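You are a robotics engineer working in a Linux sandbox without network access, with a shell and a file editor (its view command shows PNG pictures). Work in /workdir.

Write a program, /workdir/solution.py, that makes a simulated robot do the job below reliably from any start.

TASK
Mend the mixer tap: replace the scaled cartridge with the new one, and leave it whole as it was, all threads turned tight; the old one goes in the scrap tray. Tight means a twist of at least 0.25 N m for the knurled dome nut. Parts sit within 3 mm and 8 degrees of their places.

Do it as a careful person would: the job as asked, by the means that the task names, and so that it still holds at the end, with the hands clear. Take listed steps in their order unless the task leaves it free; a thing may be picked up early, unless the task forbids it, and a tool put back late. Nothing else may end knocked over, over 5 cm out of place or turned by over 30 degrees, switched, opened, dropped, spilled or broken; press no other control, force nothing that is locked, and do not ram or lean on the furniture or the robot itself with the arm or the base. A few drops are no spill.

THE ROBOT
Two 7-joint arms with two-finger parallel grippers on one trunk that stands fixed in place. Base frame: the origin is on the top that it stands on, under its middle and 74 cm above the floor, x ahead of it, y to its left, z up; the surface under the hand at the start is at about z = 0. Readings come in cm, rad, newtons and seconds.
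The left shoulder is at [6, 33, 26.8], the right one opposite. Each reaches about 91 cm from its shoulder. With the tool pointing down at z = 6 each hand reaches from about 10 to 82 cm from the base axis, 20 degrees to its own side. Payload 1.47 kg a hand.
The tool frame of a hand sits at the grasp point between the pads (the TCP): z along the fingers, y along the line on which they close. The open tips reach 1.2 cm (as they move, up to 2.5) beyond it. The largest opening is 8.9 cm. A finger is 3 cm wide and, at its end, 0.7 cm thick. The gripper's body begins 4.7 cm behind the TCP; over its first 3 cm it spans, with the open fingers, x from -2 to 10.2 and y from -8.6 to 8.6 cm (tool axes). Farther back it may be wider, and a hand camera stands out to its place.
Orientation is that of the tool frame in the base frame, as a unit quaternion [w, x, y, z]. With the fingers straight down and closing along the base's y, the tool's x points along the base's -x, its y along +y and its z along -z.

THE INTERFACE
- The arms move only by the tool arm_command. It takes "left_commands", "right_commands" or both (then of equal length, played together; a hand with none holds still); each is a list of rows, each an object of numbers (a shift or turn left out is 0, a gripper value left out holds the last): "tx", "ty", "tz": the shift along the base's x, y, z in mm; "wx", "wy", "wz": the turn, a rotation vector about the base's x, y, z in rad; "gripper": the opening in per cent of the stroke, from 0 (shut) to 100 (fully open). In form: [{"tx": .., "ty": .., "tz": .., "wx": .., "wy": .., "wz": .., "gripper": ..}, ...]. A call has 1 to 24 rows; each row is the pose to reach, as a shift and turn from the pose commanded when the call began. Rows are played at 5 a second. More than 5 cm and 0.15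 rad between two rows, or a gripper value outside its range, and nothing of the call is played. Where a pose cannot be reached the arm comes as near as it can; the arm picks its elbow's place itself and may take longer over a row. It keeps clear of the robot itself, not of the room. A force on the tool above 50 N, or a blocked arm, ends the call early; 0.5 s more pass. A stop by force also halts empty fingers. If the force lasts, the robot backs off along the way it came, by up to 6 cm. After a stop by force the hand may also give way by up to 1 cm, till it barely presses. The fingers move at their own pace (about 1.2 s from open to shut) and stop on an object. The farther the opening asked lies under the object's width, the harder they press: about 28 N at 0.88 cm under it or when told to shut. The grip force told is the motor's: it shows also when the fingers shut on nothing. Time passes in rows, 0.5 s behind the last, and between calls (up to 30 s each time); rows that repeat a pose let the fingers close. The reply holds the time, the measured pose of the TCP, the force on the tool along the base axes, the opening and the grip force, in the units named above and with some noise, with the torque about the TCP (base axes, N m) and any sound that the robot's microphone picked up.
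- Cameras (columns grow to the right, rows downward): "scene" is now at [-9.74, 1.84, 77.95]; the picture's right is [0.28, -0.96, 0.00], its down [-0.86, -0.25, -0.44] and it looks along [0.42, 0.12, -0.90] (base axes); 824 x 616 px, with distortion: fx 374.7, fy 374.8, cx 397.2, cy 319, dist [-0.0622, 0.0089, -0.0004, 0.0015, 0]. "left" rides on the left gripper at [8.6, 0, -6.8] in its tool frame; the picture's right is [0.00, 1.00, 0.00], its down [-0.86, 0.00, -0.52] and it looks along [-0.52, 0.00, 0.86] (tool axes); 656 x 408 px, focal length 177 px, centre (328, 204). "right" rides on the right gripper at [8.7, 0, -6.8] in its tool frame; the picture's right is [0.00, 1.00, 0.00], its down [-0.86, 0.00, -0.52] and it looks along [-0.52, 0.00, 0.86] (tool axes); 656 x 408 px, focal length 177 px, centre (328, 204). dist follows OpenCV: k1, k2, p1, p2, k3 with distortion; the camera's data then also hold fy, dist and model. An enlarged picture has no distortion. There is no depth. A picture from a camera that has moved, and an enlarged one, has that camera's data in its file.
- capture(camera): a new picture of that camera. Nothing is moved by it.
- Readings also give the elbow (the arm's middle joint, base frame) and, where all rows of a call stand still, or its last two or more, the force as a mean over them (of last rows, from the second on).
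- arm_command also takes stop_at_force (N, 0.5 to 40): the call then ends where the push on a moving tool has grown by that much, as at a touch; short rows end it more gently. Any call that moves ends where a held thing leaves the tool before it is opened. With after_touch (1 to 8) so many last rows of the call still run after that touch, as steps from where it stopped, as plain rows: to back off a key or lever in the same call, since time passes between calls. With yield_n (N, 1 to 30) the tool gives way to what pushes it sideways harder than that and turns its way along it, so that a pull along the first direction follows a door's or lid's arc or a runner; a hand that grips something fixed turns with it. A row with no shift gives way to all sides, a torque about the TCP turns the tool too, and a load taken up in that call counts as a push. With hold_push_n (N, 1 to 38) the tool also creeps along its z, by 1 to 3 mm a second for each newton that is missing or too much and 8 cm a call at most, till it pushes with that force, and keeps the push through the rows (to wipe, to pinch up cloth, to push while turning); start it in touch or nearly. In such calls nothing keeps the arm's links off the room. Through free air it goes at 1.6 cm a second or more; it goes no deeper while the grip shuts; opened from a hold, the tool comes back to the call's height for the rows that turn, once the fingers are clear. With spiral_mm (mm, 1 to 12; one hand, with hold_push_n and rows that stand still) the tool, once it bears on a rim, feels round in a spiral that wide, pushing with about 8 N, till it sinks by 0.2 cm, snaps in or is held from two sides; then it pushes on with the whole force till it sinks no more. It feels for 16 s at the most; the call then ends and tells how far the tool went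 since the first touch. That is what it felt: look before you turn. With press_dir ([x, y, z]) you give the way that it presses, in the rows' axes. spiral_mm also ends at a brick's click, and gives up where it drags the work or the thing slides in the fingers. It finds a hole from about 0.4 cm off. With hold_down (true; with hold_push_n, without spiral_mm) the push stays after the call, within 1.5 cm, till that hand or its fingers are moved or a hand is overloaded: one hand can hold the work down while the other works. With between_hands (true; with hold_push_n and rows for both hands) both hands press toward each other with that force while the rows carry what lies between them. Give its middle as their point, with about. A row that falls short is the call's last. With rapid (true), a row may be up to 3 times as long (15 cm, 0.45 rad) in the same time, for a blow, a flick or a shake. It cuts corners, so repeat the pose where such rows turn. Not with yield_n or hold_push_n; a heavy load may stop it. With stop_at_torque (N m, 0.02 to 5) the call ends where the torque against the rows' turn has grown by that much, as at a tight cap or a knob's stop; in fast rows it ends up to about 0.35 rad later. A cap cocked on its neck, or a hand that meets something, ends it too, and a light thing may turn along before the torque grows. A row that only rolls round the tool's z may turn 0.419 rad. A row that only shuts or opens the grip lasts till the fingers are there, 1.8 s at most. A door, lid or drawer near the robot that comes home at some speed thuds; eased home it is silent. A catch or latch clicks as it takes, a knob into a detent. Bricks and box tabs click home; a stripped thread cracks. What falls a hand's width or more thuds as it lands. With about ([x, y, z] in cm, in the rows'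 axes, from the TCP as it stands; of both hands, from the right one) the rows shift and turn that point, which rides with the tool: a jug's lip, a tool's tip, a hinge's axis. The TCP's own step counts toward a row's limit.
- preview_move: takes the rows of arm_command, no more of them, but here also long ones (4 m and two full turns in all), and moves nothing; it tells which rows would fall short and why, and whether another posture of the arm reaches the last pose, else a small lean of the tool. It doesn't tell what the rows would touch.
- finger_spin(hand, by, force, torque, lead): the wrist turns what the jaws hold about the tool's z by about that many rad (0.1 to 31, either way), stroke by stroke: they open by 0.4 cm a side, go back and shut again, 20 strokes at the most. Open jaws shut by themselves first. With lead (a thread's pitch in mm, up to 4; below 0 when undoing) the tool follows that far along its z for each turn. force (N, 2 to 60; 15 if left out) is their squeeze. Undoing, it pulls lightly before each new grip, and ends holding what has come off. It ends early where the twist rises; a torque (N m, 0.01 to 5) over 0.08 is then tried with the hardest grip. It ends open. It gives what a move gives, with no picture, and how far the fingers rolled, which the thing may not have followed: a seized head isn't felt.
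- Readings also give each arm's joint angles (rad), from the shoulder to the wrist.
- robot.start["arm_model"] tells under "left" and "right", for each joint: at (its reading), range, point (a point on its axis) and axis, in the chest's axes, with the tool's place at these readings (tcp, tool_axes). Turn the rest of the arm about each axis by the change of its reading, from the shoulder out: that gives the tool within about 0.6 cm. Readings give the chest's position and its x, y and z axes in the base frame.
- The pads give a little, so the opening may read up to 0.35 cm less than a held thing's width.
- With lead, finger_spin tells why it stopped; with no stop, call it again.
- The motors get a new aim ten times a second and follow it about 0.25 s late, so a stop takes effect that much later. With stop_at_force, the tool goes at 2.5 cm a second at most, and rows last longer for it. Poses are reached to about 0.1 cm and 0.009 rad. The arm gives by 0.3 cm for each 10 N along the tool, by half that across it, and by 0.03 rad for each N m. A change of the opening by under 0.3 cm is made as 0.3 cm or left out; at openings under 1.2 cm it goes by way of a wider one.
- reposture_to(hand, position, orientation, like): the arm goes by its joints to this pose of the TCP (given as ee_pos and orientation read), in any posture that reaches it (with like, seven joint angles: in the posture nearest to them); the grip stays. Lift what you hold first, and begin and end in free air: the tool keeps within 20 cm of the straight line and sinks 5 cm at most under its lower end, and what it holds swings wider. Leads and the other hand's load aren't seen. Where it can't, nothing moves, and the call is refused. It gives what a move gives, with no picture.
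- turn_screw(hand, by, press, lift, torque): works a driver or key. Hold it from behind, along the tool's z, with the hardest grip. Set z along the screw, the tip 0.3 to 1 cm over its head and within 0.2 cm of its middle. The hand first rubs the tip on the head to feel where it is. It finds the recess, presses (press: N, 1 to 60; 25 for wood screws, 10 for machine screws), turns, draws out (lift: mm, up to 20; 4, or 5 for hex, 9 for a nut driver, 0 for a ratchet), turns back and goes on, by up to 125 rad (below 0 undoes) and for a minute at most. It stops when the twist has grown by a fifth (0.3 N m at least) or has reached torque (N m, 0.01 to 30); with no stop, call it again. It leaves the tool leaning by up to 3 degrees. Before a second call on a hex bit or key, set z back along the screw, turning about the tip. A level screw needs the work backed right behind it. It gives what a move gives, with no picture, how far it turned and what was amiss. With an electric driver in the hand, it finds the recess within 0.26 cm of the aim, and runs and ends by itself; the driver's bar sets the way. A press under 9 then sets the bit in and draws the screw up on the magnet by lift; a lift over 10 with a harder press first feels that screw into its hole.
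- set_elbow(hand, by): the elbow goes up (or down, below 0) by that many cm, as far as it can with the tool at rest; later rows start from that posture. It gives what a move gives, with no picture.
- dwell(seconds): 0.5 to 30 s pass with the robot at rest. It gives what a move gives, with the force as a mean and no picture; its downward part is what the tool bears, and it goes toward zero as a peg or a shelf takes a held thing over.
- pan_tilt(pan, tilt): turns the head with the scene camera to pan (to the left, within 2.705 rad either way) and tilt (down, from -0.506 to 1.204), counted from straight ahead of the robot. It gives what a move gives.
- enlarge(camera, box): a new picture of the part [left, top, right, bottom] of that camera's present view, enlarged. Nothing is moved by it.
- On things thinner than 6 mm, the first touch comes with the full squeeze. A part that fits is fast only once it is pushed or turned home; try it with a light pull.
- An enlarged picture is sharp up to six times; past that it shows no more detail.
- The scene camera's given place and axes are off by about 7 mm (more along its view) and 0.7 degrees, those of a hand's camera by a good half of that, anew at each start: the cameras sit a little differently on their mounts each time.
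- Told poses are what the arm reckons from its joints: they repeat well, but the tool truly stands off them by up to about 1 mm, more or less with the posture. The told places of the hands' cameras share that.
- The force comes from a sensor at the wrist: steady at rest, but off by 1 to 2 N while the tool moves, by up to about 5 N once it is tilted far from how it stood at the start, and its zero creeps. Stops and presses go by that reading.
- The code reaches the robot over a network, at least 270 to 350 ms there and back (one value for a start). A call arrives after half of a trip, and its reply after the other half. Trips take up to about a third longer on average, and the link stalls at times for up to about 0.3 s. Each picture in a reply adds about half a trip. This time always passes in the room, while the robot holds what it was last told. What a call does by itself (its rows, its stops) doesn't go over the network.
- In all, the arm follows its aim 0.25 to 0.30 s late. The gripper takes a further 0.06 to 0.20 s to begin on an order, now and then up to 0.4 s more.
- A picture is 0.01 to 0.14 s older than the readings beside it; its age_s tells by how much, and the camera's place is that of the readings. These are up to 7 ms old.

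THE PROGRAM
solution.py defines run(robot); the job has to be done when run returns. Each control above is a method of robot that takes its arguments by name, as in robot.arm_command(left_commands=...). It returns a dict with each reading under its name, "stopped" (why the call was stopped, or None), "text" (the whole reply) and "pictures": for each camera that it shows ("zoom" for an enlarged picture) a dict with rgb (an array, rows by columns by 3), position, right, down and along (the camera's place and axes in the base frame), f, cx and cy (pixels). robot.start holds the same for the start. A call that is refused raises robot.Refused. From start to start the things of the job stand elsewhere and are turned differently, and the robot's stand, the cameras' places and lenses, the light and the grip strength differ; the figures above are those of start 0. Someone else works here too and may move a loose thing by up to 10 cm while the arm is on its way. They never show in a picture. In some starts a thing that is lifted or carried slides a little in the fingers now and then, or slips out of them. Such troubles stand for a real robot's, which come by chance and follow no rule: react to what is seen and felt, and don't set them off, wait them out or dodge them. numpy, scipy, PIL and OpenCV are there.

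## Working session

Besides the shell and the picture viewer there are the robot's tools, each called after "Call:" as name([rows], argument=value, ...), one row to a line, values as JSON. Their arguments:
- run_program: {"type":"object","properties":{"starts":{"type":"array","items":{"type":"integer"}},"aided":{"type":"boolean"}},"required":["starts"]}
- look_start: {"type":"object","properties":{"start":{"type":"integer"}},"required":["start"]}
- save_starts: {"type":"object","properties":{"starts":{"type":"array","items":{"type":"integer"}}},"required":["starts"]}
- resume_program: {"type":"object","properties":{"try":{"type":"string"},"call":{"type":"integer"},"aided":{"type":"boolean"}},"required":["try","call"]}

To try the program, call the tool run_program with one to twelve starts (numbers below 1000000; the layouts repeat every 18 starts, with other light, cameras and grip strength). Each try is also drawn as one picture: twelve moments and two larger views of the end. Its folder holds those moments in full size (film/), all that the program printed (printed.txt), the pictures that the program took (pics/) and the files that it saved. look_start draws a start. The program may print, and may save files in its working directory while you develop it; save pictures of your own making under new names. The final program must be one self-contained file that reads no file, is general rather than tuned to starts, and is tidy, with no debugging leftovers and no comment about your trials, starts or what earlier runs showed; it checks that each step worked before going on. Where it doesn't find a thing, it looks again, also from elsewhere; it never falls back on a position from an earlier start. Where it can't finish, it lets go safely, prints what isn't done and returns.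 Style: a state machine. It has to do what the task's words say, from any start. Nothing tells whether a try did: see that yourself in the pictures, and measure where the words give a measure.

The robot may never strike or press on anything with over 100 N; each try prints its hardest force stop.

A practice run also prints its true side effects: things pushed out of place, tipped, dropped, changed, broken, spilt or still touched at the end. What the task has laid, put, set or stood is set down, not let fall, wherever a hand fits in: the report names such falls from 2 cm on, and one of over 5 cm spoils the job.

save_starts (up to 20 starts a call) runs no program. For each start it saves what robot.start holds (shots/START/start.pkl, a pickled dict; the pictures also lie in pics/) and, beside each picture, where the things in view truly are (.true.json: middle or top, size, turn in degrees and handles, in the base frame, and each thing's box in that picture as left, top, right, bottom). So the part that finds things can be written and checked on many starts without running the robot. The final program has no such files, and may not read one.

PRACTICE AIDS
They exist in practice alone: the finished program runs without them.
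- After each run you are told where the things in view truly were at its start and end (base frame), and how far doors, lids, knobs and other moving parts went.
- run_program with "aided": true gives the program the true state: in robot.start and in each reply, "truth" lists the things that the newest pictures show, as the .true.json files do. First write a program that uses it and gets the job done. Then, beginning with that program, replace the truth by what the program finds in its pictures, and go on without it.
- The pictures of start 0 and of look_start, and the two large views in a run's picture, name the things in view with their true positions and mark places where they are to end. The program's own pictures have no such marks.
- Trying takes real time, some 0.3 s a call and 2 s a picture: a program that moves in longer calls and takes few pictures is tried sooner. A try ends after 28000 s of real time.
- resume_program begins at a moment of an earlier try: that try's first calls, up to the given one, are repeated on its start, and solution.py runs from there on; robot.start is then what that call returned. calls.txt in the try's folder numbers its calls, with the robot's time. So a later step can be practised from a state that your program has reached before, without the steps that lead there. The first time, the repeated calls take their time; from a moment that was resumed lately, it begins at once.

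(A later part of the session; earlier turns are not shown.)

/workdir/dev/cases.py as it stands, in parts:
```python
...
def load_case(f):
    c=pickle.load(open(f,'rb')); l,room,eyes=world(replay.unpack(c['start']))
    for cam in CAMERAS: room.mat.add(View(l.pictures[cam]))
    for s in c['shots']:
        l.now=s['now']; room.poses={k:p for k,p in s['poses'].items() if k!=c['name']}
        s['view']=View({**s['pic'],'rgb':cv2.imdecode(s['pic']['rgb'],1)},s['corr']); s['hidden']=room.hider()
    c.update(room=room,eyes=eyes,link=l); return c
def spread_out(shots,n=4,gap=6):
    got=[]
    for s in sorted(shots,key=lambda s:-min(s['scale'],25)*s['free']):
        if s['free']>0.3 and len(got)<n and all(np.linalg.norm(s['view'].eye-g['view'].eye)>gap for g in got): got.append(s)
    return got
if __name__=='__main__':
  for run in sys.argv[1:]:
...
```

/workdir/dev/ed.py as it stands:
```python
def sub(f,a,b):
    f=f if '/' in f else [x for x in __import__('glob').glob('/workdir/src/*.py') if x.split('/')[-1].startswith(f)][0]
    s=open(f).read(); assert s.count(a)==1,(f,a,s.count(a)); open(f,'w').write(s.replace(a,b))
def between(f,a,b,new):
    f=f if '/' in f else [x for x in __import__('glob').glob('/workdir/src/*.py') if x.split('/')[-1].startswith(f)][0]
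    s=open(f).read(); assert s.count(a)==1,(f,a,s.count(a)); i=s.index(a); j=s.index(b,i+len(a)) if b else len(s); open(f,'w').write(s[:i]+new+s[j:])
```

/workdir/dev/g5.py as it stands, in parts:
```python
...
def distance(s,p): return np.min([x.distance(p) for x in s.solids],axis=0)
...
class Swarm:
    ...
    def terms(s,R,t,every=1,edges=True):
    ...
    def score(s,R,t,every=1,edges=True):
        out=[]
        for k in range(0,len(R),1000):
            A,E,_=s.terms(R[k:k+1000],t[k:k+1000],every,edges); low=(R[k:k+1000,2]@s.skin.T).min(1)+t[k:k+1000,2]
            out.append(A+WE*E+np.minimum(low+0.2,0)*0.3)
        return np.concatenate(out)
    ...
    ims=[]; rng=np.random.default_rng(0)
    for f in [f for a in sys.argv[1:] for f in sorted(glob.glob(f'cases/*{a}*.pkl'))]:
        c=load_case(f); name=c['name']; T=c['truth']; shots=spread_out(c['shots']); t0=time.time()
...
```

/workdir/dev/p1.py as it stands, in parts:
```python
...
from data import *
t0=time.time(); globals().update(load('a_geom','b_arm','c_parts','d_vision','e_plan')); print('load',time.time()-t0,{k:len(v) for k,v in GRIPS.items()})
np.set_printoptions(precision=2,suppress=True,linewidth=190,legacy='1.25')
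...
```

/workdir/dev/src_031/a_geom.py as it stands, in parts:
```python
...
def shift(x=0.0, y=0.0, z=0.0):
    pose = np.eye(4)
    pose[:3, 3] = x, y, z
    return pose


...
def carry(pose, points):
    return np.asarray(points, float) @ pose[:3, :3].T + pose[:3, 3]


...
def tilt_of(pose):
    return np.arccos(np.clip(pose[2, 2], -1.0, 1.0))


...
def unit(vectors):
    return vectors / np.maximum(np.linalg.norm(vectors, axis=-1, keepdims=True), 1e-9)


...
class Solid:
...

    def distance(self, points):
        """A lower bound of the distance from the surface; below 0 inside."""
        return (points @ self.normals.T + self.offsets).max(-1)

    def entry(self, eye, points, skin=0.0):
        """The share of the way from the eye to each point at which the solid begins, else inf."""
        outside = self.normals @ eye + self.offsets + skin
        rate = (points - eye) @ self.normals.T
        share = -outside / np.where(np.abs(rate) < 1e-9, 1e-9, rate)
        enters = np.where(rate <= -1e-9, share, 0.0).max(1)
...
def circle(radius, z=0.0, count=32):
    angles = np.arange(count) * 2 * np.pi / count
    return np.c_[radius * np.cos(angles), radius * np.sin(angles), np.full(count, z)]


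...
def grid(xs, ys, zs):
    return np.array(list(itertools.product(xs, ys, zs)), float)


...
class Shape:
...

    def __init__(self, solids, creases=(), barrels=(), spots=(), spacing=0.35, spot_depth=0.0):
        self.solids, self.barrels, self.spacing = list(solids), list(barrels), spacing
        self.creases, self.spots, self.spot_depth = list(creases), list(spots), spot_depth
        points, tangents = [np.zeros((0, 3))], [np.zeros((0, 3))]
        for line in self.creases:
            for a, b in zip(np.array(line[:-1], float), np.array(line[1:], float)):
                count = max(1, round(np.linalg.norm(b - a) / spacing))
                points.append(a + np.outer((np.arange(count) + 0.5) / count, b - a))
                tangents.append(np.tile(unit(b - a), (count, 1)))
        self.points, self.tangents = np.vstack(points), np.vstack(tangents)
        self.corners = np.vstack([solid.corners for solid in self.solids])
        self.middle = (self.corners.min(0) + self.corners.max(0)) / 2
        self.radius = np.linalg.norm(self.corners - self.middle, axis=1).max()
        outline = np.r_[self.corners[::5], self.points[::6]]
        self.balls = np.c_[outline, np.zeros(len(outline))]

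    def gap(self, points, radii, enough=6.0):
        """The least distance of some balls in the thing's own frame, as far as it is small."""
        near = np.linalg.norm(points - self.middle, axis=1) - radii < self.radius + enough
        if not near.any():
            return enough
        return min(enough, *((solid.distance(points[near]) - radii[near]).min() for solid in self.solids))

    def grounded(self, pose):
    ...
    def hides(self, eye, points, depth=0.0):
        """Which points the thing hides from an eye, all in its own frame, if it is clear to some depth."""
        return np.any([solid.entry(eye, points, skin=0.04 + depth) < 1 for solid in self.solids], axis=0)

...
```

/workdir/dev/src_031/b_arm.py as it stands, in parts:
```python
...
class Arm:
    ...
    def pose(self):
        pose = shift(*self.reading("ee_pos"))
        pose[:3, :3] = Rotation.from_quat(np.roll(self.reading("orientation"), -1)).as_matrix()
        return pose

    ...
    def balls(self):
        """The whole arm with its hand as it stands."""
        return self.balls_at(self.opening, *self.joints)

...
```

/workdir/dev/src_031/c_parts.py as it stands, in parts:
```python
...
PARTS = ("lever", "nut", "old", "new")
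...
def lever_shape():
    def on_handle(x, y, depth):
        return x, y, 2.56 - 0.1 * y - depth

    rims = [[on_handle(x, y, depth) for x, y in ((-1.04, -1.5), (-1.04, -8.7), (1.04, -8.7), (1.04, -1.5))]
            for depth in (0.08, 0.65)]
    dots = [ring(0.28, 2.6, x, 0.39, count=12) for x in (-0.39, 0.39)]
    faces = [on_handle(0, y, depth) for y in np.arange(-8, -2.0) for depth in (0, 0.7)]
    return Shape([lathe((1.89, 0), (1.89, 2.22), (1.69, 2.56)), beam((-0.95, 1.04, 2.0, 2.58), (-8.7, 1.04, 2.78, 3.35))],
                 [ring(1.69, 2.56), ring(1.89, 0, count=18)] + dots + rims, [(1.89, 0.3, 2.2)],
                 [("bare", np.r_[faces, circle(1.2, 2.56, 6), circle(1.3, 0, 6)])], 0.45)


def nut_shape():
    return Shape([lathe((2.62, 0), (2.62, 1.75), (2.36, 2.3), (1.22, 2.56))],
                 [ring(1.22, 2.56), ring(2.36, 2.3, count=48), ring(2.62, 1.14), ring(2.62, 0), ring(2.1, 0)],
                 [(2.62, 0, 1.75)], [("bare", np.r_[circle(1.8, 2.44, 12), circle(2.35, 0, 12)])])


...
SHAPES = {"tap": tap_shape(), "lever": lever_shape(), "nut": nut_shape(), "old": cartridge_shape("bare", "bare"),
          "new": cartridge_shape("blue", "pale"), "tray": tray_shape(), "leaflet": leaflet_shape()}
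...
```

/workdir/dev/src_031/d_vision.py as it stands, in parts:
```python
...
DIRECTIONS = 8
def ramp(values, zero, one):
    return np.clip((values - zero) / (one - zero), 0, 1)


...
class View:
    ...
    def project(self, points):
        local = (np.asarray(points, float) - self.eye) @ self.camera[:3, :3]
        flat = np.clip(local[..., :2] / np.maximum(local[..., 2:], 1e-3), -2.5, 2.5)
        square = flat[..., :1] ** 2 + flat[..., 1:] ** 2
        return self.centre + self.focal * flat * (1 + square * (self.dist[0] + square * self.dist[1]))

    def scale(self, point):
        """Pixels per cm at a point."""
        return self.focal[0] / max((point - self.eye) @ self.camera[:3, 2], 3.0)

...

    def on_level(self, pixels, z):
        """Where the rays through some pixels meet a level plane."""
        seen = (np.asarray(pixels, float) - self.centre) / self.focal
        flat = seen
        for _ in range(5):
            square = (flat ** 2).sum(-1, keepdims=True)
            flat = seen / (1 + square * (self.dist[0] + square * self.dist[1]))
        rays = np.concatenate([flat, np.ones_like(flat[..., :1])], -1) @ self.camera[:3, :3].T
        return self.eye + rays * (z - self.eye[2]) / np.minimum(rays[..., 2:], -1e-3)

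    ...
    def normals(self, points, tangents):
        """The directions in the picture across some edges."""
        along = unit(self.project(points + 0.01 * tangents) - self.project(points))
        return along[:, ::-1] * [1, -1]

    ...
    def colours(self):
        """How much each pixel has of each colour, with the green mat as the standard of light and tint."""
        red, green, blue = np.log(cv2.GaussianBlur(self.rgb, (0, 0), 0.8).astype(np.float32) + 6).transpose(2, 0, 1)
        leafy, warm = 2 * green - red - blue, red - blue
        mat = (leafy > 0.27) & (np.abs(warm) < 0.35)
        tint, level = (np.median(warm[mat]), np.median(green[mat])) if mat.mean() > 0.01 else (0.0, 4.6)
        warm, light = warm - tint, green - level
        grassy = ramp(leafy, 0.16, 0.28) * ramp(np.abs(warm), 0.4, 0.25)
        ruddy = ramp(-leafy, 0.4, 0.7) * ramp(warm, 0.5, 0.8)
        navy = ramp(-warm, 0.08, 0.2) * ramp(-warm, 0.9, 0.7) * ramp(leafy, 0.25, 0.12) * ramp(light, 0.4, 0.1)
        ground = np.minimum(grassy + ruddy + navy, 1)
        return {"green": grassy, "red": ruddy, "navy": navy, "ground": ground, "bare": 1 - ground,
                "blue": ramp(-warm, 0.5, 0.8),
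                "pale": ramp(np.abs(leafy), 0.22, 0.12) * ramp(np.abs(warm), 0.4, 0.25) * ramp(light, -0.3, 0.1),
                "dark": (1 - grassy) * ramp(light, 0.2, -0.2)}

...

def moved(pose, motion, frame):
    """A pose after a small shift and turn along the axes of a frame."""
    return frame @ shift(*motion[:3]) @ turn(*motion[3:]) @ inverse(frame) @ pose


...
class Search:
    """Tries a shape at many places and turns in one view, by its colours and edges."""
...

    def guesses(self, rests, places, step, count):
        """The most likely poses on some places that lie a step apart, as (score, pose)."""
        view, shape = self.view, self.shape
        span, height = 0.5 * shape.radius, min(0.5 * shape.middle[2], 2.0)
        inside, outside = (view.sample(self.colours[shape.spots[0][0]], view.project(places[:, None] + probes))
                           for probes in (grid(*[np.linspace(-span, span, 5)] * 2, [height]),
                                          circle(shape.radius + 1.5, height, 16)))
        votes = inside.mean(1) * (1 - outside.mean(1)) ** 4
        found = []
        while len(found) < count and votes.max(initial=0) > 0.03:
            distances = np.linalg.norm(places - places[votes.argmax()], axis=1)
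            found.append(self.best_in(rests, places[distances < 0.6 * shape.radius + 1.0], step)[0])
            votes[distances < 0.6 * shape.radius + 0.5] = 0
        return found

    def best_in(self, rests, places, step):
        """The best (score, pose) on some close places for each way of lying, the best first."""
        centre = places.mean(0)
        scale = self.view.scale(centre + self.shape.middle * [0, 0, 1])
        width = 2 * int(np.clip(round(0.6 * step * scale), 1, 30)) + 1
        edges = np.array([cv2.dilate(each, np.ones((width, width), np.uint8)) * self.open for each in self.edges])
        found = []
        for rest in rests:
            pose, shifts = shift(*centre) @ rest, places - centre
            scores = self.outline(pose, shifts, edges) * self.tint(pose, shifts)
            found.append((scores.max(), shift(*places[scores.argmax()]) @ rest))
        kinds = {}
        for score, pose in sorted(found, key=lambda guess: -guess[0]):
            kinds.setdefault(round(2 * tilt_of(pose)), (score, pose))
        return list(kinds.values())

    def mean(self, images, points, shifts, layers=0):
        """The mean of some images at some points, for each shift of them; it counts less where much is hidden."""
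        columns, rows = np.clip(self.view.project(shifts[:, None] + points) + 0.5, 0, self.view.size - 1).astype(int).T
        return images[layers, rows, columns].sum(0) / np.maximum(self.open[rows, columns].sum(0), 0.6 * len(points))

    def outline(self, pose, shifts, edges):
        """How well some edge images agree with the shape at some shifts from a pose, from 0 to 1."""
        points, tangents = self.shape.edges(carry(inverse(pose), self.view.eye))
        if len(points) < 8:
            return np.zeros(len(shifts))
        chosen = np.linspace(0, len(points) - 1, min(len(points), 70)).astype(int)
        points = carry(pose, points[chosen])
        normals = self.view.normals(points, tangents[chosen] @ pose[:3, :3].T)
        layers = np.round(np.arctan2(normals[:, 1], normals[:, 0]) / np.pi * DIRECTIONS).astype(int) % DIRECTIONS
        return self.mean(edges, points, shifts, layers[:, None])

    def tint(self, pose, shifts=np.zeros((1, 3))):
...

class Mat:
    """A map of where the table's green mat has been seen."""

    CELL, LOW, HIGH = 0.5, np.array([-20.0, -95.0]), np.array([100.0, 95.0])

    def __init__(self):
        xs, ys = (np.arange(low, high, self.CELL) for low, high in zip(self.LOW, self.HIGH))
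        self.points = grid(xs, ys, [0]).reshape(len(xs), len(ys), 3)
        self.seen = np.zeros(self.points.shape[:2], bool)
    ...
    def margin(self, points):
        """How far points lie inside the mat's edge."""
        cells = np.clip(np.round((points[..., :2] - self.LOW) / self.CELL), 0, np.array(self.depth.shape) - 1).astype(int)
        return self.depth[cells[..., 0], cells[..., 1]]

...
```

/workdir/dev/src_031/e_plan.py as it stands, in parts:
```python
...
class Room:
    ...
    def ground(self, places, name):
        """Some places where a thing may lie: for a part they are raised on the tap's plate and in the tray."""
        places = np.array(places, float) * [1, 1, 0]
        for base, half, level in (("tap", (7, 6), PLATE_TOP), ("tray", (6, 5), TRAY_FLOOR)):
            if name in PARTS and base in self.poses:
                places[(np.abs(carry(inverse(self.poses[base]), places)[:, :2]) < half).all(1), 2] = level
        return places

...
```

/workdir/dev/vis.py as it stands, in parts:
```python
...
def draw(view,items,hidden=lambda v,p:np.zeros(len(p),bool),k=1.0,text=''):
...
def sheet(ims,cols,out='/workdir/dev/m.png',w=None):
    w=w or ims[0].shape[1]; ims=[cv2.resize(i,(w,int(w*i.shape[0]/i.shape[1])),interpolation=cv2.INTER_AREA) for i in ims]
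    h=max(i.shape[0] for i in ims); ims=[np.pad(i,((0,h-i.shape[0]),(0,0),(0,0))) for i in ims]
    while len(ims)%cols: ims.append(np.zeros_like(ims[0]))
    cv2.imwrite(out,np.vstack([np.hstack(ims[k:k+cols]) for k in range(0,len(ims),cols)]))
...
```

```bash
cd /workdir/dev; python - <<'E'
from ed import *
# shapes
sub('a_geom','''    def __init__(self, solids, creases=(), barrels=(), spots=(), spacing=0.35, spot_depth=0.0):
        self.solids, self.barrels, self.spacing = list(solids), list(barrels), spacing
''','''    def __init__(self, solids, creases=(), barrels=(), spots=(), spacing=0.35, spot_depth=0.0, chrome=False):
        self.solids, self.barrels, self.spacing, self.chrome = list(solids), list(barrels), spacing, chrome
''')
sub('a_geom','''    def gap(self, points, radii, enough=6.0):''','''    def distance(self, points):
        return np.min([solid.distance(points) for solid in self.solids], axis=0)

    def outward(self, points):
        """The directions in which the surface faces near some points."""
        return unit(np.transpose([self.distance(points + step) - self.distance(points - step)
                                  for step in 0.12 * np.eye(3)]))

    def gap(self, points, radii, enough=6.0):''')
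sub('a_geom','''        if not near.any():
            return enough
        return min(enough, *((solid.distance(points[near]) - radii[near]).min() for solid in self.solids))
''','''        return (self.distance(points[near]) - radii[near]).min(initial=enough) if near.any() else enough
''')
sub('c_parts','circle(1.3, 0, 6)])], 0.45)','circle(1.3, 0, 6)])], 0.45, chrome=True)')
sub('c_parts','circle(2.35, 0, 12)])])','circle(2.35, 0, 12)])], chrome=True)')
# colours
sub('d_vision','''        ground = np.minimum(grassy + ruddy + navy, 1)
        return {"green": grassy, "red": ruddy, "navy": navy, "ground": ground, "bare": 1 - ground,
                "blue": ramp(-warm, 0.5, 0.8),
''','''        ground, vivid = np.minimum(grassy + ruddy + navy, 1), ramp(-warm, 0.5, 0.8)
        return {"green": grassy, "red": ruddy, "navy": navy, "ground": ground, "blue": vivid,
                "bare": (1 - ground) * (1 - vivid), "lit": ramp(np.max([red, green, blue], axis=0) - level, -1.2, -0.8),
''')
sub('d_vision','return along[:, ::-1] * [1, -1]','return along[..., ::-1] * [1, -1]')
sub('d_vision','''def moved(pose, motion, frame):''','''def direction_of(normals):
    return np.round(np.arctan2(normals[..., 1], normals[..., 0]) / np.pi * DIRECTIONS).astype(int) % DIRECTIONS


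def moved(pose, motion, frame):''')
sub('d_vision','''    def on_level(self, pixels, z):''','''    def cells(self, points):
        """The rows and columns in which some points lie."""
        pixels = np.clip(self.project(points) + 0.5, 0, self.size - 1).astype(int)
        return pixels[..., 1], pixels[..., 0]

    def on_level(self, pixels, z):''')
sub('d_vision','''        columns, rows = np.clip(self.view.project(shifts[:, None] + points) + 0.5, 0, self.view.size - 1).astype(int).T
        return images[layers, rows, columns].sum(0) / np.maximum(self.open[rows, columns].sum(0), 0.6 * len(points))
''','''        rows, columns = self.view.cells(shifts[:, None] + points)
        return images[layers, rows, columns].sum(1) / np.maximum(self.open[rows, columns].sum(1), 0.6 * len(points))
''')
sub('d_vision','''        normals = self.view.normals(points, tangents[chosen] @ pose[:3, :3].T)
        layers = np.round(np.arctan2(normals[:, 1], normals[:, 0]) / np.pi * DIRECTIONS).astype(int) % DIRECTIONS
        return self.mean(edges, points, shifts, layers[:, None])
''','''        layers = direction_of(self.view.normals(points, tangents[chosen] @ pose[:3, :3].T))
        return self.mean(edges, points, shifts, layers)
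''')
sub('d_vision','''    def guesses(self, rests, places, step, count):''','''    def widened_edges(self, pixels):
        width = 2 * int(min(pixels, 30)) + 1
        return np.array([cv2.dilate(each, np.ones((width, width), np.uint8)) for each in self.edges])

    def oddness(self, blur):
        """An image: above 0 where the shape's main colour shows and nothing known explains it, below 0 on the ground."""
        colours = self.view.colours
        odd = (colours[self.shape.spots[0][0]] * colours["lit"] - colours["ground"]) * cv2.erode(self.open, np.ones((9, 9)))
        return cv2.GaussianBlur(odd, (0, 0), blur) * self.open

    def guesses(self, rests, places, step, count):''')
sub('d_vision','''        width = 2 * int(np.clip(round(0.6 * step * scale), 1, 30)) + 1
        edges = np.array([cv2.dilate(each, np.ones((width, width), np.uint8)) * self.open for each in self.edges])
        found = []
''','''        edges, found = self.widened_edges(max(1, round(0.6 * step * scale))) * self.open, []
''')
sub('d_vision','''class Mat:''','''def oddness_at(points, searches, blur):
    """How much several views show at some points that may be a lost part; the blur is in cm at their middle."""
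    return sum(each.oddness(max(1.5, blur * each.view.scale(points.mean(0))))[each.view.cells(points)]
               for each in searches)


WAYS = unit(np.array([way for way in itertools.product(range(-3, 4), repeat=3) if 3 in np.abs(way)], float))


@lru_cache
def aspects(shape, count=60, step=0.55):
    """What shows of a shape from each of the ways: the share of its usual area, and samples about its middle.

    These are points and normals of its surface, and points, tangents and normals of its edges.
    """
    skin = grid(*map(np.arange, shape.corners.min(0) - 0.2, shape.corners.max(0) + step, [step] * 3))
    skin = skin[np.abs(shape.distance(skin)) < step / 2]
    normals = shape.outward(skin)
    skin -= normals * shape.distance(skin)[:, None]
    areas, samples, shares = [], [], (np.arange(count) + 0.5) / count
    for way in WAYS:
        eye = shape.middle + 25 * way
        seen = np.cumsum(np.maximum(normals @ way, 0) * ~shape.hides(eye, skin))
        on_skin = np.searchsorted(seen, shares * seen[-1])
        points, tangents = (each[(shares * len(each)).astype(int)] for each in shape.edges(eye))
        areas.append(4 * seen[-1] / len(skin))
        samples.append([skin[on_skin] - shape.middle, normals[on_skin], points - shape.middle, tangents,
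                        shape.outward(points)])
    return np.array(areas), np.float32(samples)


class Swarm:
    """The pose of a part near a place, however it lies, from several views: many poses are tried and the best bettered."""

    STAGES = ((250, 0.6, 2), (80, 0.35, 3), (25, 0.18, 4), (8, 0.08, 5), (3, 0.04, 4))

    def __init__(self, name, searches, place):
        self.shape, self.searches, self.place = SHAPES[name], searches, place
        self.random, self.outline = np.random.default_rng(0), self.shape.balls[:, :3] - self.shape.middle
        points = place * [1, 1, 0] + grid(*[np.arange(-7, 7, 0.5)] * 2, np.arange(0.5, 19, 0.5))
        likely = points[np.argsort(-oddness_at(points, searches, 0.5))[:200]]
        turns = Rotation.random(15000, 0).as_matrix()
        touched = self.random.choice(self.outline, len(turns))[..., None]
        middles = self.random.choice(likely, len(turns)) - 0.7 * (turns @ touched)[..., 0]
        self.blur(0.8)
        scores = self.scores(turns, middles)
        for count, slack, rounds in self.STAGES:
            order = np.argsort(-scores)
            kinds = np.c_[2 * turns[..., 2], 2 * turns[..., 1] * (name == "lever"), (middles - middles[order[0]]) / 3]
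            kept = order[np.sort(np.unique(kinds[order].round(), axis=0, return_index=True)[1])[:count]]
            turns, middles = turns[kept], middles[kept]
            self.blur(slack)
            for _ in range(rounds):
                turns, middles, scores = self.bettered(turns, middles, slack)
        best = [scores.argmax()]
        self.pose = shift(*middles[best][0])
        self.pose[:3, :3] = turns[best]
        self.pose = self.pose @ shift(*-self.shape.middle)
        area, in_the_open, edges = self.agreement(turns[best], middles[best])[:, 0]
        self.terms = area, in_the_open, edges
        self.merit = np.sqrt(max(0.0, area) / max(in_the_open, 0.15) * edges)

    def blur(self, slack):
        self.images = []
        for search in self.searches:
            pixels = slack * search.view.scale(self.place)
            edges = [cv2.GaussianBlur(each, (0, 0), max(0.5, pixels / 2)) for each in search.widened_edges(pixels)]
            self.images.append((search.oddness(max(0.5, 0.6 * pixels)), np.array(edges)))

    def agreement(self, turns, middles):
        """For some poses: the odd area explained, the area in the open, and how clear the edges are.

        Chrome shows only where it mirrors what is above; elsewhere it looks like the ground.
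        """
        (areas, samples), terms = aspects(self.shape), []
        for search, (oddness, edges) in zip(self.searches, self.images):
            view, towards = search.view, unit(search.view.eye - middles)[:, None]
            ways = (towards @ turns @ WAYS.T)[:, 0].argmax(1)
            skin, facing, points, tangents, sides = samples[ways].swapaxes(0, 1) @ turns.swapaxes(1, 2)
            mirrored = 2 * (facing * towards).sum(2) * facing[..., 2] - towards[..., 2]
            bright, clear = np.maximum([ramp(mirrored, -0.15, 0.15), ramp(sides[..., 2], -0.5, 0)], not self.shape.chrome)
            cells, points = view.cells(skin + middles[:, None]), points + middles[:, None]
            contrasts = edges[(direction_of(view.normals(points, tangents)), *view.cells(points))]
            terms.append([areas[ways] * (bright * image[cells]).mean(1) for image in (oddness, search.open)]
                         + [(clear * contrasts).mean(1) / np.maximum(clear.mean(1), 0.5)])
        return np.mean(terms, axis=0)

    def scores(self, turns, middles):
        area, _, edges = np.hstack([self.agreement(turns[first:first + 1000], middles[first:first + 1000])
                                    for first in range(0, len(turns), 1000)])
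        lowest = (turns[:, 2] @ self.outline.T).min(1) + middles[:, 2]
        return area + edges + 0.3 * np.minimum(lowest + 0.2, 0)

    def bettered(self, turns, middles, slack):
        """Each pose replaced by the best of some near it, with its score."""
        count, tries = len(turns), int(np.clip(3000 / len(turns), 12, 120))
        sizes = slack * self.random.uniform(0.2, 1.5, (count, tries, 1)) * (np.arange(tries) > 0)[:, None]
        shifts, spins = (sizes * self.random.normal(size=(2, count, tries, 3))).reshape(2, -1, 3)
        variances = self.outline.var(0)
        spins = Rotation.from_rotvec(spins / np.sqrt(variances.sum() - variances)).as_matrix()
        turns, middles = np.repeat(turns, tries, axis=0) @ spins, np.repeat(middles, tries, axis=0) + shifts
        scores = self.scores(turns, middles)
        best = scores.reshape(count, tries).argmax(1) + tries * np.arange(count)
        return turns[best], middles[best], scores[best]


class Mat:''')
E
cat > g6.py <<'E'
# g6.py PATTERN.. : Swarm on saved cases; WRONG=1 also tries the other parts and an empty place
from cases import *
def scans(c,shots,name): return [Search(s['view'],SHAPES[name],lambda v,p,h=s['hidden']: h(v,p)|(c['room'].mat.margin(p)==0)) for s in shots]
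def crop(k,name,P,centre,text):
    v=k.view; im=draw(v,[(name,P)]); im[...,2]=np.where(k.oddness(.5)>0.3,np.maximum(im[...,2],230),im[...,2]); u=v.project(np.array([centre]))[0]; z=300/(16*v.scale(np.array(centre)))
    im=cv2.warpAffine(im,np.array([[z,0,150-z*u[0]],[0,z,150-z*u[1]]]),(300,300)); cv2.putText(im,text,(3,16),0,0.5,(255,0,255),1); return im
if __name__=='__main__':
    ims=[]; rng=np.random.default_rng(0)
    for f in [f for a in sys.argv[1:] for f in sorted(glob.glob(f'cases/*{a}*.pkl'))]:
        c=load_case(f); name=c['name']; T=c['truth']; shots=spread_out(c['shots'],3); t0=time.time()
        centre=np.array(T['centre'])+np.r_[rng.uniform(-2,2,2),0]; S=scans(c,shots,name); w=Swarm(name,S,centre); P=w.pose
        d=carry(P,SHAPES[name].middle)-T['centre']; dt=np.degrees(tilt_of(P))-T.get('tilt',0); bad=np.abs(d).max()>0.45 or abs(dt)>10
        txt=f"{f[6:-4]:23} n{len(shots)} t{T.get('tilt')} m {w.merit:.2f} {np.array(w.terms)} d {np.linalg.norm(d):.2f} {dt:.0f} {time.time()-t0:.0f}s "+'BAD'*int(bad)
        if 'WRONG' in os.environ:
            for o in PARTS:
                if o!=name: x=Swarm(o,scans(c,shots,o),centre); txt+=f" {o} {x.merit:.2f}"+(f"{np.array(x.terms)}" if x.merit>0.45 else '')
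        print(txt,flush=True)
        if bad or 'SHOW' in os.environ: ims+=[crop(k,name,P,T['centre'],f[6:-4]) for k in S]+[np.zeros((300,300,3),np.uint8)]*(3-len(S))
    if ims: sheet(ims[:24],6)
E
(WRONG=1 timeout 570 python g6.py 022 026 027 029 030_start11 030_start12 > /tmp/a.txt 2>&1 &  WRONG=1 timeout 570 python g6.py 030_start13 030_start16 030_start17 030_start1_ 030_start2 030_start3 030_start4 030_start6 030_start8 030_start9 > /tmp/b.txt 2>&1; wait); cat /tmp/a.txt /tmp/b.txt
```

```text
022_start14_0297_lever  n3 t22 m 0.83 [0.72 0.8  0.76] d 0.14 1 5s  nut 0.41 old 0.43 new 0.00
027_start7_0226_new     n3 t90 m 0.54 [0.5  0.95 0.56] d 0.18 -2 5s  lever 0.00 nut 0.00 old 0.37
030_start17_0226_nut    n3 t180 m 0.62 [0.44 0.75 0.67] d 0.22 -5 4s  lever 0.36 old 0.45 new 0.00
026_start18_0303_old    n2 t90 m 0.67 [0.8  0.96 0.53] d 0.70 -8 3s BAD lever 0.54[0.51 0.76 0.43] nut 0.50[0.63 0.96 0.38] new 0.00
026_start3_0208_new     n2 t90 m 0.63 [0.6  0.93 0.61] d 0.16 -4 3s  lever 0.37 nut 0.31 old 0.38
026_start7_0059_lever   n3 t176 m 0.81 [0.84 1.   0.77] d 0.16 -3 4s  nut 0.38 old 0.43 new 0.00
026_start7_0180_new     n3 t90 m 0.54 [0.52 0.93 0.53] d 0.16 -3 5s  lever 0.29 nut 0.21 old 0.34
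026_start7_0242_new     n3 t90 m 0.49 [0.45 0.92 0.5 ] d 0.09 1 4s  lever 0.25 nut 0.23 old 0.25
026_start9_0356_lever   n2 t176 m 0.75 [0.65 0.88 0.76] d 0.16 -0 3s  nut 0.31 old 0.37 new 0.00
030_start17_0260_nut    n3 t180 m 0.59 [0.38 0.76 0.71] d 0.09 -2 4s  lever 0.40 old 0.45 new 0.00
027_start15_0184_new    n3 t83 m 0.49 [0.26 0.77 0.74] d 0.10 -1 5s  lever 0.42 nut 0.30 old 0.57[0.34 0.77 0.74]
027_start15_0300_new    n3 t90 m 0.59 [0.58 0.97 0.57] d 0.20 -6 5s  lever 0.41 nut 0.30 old 0.44
027_start7_0079_lever   n3 t22 m 0.83 [0.65 0.72 0.76] d 0.15 0 4s  nut 0.34 old 0.38 new 0.00
027_start7_0143_lever   n3 t176 m 0.80 [0.83 1.02 0.8 ] d 0.16 -2 4s  nut 0.39 old 0.48[0.65 0.93 0.33] new 0.00
027_start7_0226_new     n3 t90 m 0.54 [0.49 0.89 0.53] d 0.21 -2 4s  lever 0.05 nut 0.00 old 0.37
027_start7_0442_new     n3 t83 m 0.63 [0.57 0.94 0.65] d 0.04 -4 5s  lever 0.27 nut 0.24 old 0.45
030_start8_0275_old     n3 t0 m 0.68 [0.45 0.49 0.5 ] d 0.14 1 5s  lever 0.61[0.24 0.25 0.39] nut 0.46[0.33 0.48 0.31] new 0.00
022_start14_0297_lever  n3 t22 m 0.83 [0.72 0.8  0.77] d 0.14 1 4s  nut 0.41 old 0.43 new 0.00
029_start114_0053_lever n3 t61 m 0.78 [0.13 0.16 0.73] d 0.06 -0 4s  nut 0.09 old 0.43 new 0.00
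030_start17_0295_nut    n3 t180 m 0.62 [0.39 0.73 0.72] d 0.08 -1 4s  lever 0.36 old 0.43 new 0.00
030_start11_0066_lever  n3 t22 m 0.84 [0.64 0.72 0.8 ] d 0.16 1 4s  nut 0.33 old 0.42 new 0.00
030_start11_0093_lever  n2 t90 m 0.00 [0.   0.   0.58] d 2.46 -5 3s BAD nut 0.00 old 0.35 new 0.00
030_start12_0057_lever  n3 t176 m 0.80 [0.81 0.95 0.76] d 0.21 0 5s  nut 0.35 old 0.39 new 0.00
030_start12_0091_lever  n3 t176 m 0.80 [0.73 0.94 0.81] d 0.16 -1 5s  nut 0.38 old 0.41 new 0.00
030_start12_0122_lever  n2 t176 m 0.80 [0.45 0.54 0.78] d 0.05 -0 3s  nut 0.38 old 0.32 new 0.00
030_start12_0200_lever  n2 t176 m 0.79 [0.42 0.54 0.79] d 0.16 0 2s  nut 0.35 old 0.33 new 0.00
030_start13_0059_lever  n3 t164 m 0.87 [0.54 0.59 0.82] d 0.13 0 5s  nut 0.45 old 0.38 new 0.00
030_start16_0059_lever  n3 t176 m 0.81 [0.98 1.14 0.76] d 0.20 -2 5s  nut 0.41 old 0.47[0.75 1.01 0.3 ] new 0.00
030_start16_0096_lever  n2 t176 m 0.80 [0.81 0.96 0.77] d 0.28 -0 3s  nut 0.39 old 0.39 new 0.00
030_start17_0126_nut    n3 t180 m 0.55 [0.14 0.32 0.72] d 0.09 -1 5s  lever 0.30 old 0.31 new 0.00
030_start17_0192_nut    n3 t180 m 0.59 [0.38 0.81 0.74] d 0.07 -1 5s  lever 0.33 old 0.38 new 0.00
030_start17_0226_nut    n3 t180 m 0.61 [0.34 0.71 0.76] d 0.11 -1 5s  lever 0.39 old 0.43 new 0.00
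030_start17_0260_nut    n3 t180 m 0.61 [0.37 0.75 0.74] d 0.14 -2 4s  lever 0.36 old 0.45 new 0.00
030_start17_0295_nut    n3 t180 m 0.59 [0.34 0.73 0.74] d 0.16 -1 5s  lever 0.36 old 0.40 new 0.00
030_start17_0333_nut    n3 t180 m 0.65 [0.4  0.74 0.77] d 0.07 -1 4s  lever 0.41 old 0.41 new 0.00
030_start17_0405_nut    n2 t41 m 0.17 [0.01 0.13 0.55] d 0.42 -10 3s  lever 0.00 old 0.00 new 0.00
030_start1_0143_old     n3 t90 m 0.59 [0.44 0.55 0.43] d 0.30 1 5s  lever 0.59[0.23 0.28 0.42] nut 0.47[0.22 0.35 0.35] new 0.00
030_start2_0058_lever   n3 t176 m 0.82 [0.97 1.12 0.77] d 0.12 -0 4s  nut 0.39 old 0.47[0.73 0.97 0.3 ] new 0.00
030_start2_0091_lever   n2 t176 m 0.83 [0.89 0.95 0.74] d 0.29 -1 3s  nut 0.41 old 0.45 new 0.00
030_start2_0125_lever   n3 t22 m 0.82 [0.61 0.66 0.72] d 0.13 0 4s  nut 0.38 old 0.51[0.66 0.9  0.35] new 0.00
030_start2_0157_lever   n3 t176 m 0.81 [0.59 0.67 0.75] d 0.18 1 5s  nut 0.39 old 0.36 new 0.00
030_start2_0187_lever   n2 t22 m 0.69 [0.63 0.74 0.56] d 0.31 153 4s BAD nut 0.53[0.31 0.42 0.38] old 0.46[0.5 0.7 0.3] new 0.00
030_start3_0128_nut     n3 t112 m 0.60 [0.19 0.3  0.56] d 0.07 1 4s  lever 0.51[0.25 0.39 0.4 ] old 0.45 new 0.00
030_start4_0099_lever   n3 t90 m 0.65 [0.24 0.38 0.68] d 0.22 -0 4s  nut 0.35 old 0.21 new 0.00
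030_start6_0054_lever   n3 t90 m 0.79 [0.32 0.35 0.67] d 0.48 17 5s BAD nut 0.44 old 0.32 new 0.00
030_start8_0147_old     n3 t90 m 0.63 [0.78 0.94 0.47] d 0.16 2 5s  lever 0.40 nut 0.43 new 0.00
030_start8_0206_old     n2 t90 m 0.62 [0.54 0.75 0.54] d 0.41 4 4s  lever 0.60[0.22 0.28 0.45] nut 0.41 new 0.00
030_start8_0230_old     n2 t90 m 0.58 [0.5  0.84 0.58] d 0.33 -1 3s  lever 0.52[0.3  0.41 0.38] nut 0.43 new 0.00
030_start8_0275_old     n3 t0 m 0.68 [0.45 0.49 0.5 ] d 0.13 1 5s  lever 0.60[0.28 0.3  0.38] nut 0.44 new 0.00
030_start9_0081_lever   n3 t90 m 0.71 [0.38 0.44 0.58] d 0.17 0 4s  nut 0.44 old 0.37 new 0.08
```

```bash
cd /workdir/dev; cat > g7.py <<'E'
from g6 import *
ims=[]
for a in sys.argv[1:]:
    c=load_case(glob.glob(f'cases/{a}*.pkl')[0]); name=c['name']; T=c['truth']; shots=spread_out(c['shots'],3); S=scans(c,shots,name); w=Swarm(name,S,np.array(T['centre'])); print(a,w.merit,w.terms,np.degrees(tilt_of(w.pose)),carry(w.pose,SHAPES[name].middle)-T['centre'])
    for k in S:
        v=k.view; p=np.array(T['centre']); z=600/(13*v.scale(p)); im=draw(v,[(name,w.pose)],k=z); u=v.project(p[None])[0]*z
        ims.append(cv2.warpAffine(im,np.array([[1,0,300-u[0]],[0,1,240-u[1]]],float),(600,480)))
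sheet(ims,3)
E
python g7.py 030_start4_0099 030_start6_0054 027_start15_0184
```

```text
030_start4_0099 0.6573966197280152 (0.24087157888157626, 0.3764209902404391, 0.6753722415789051) 90.2410320315839 [ 0.12 -0.11 -0.09]
030_start6_0054 0.8018127388528179 (0.3166263563619691, 0.35760965276315804, 0.7261194556954641) 91.82725055757278 [-0.07  0.08  0.  ]
027_start15_0184 0.4985611397881909 (0.2589259355658821, 0.7708756402878736, 0.7400236802250019) 81.66432851267298 [-0.    0.09  0.03]
```

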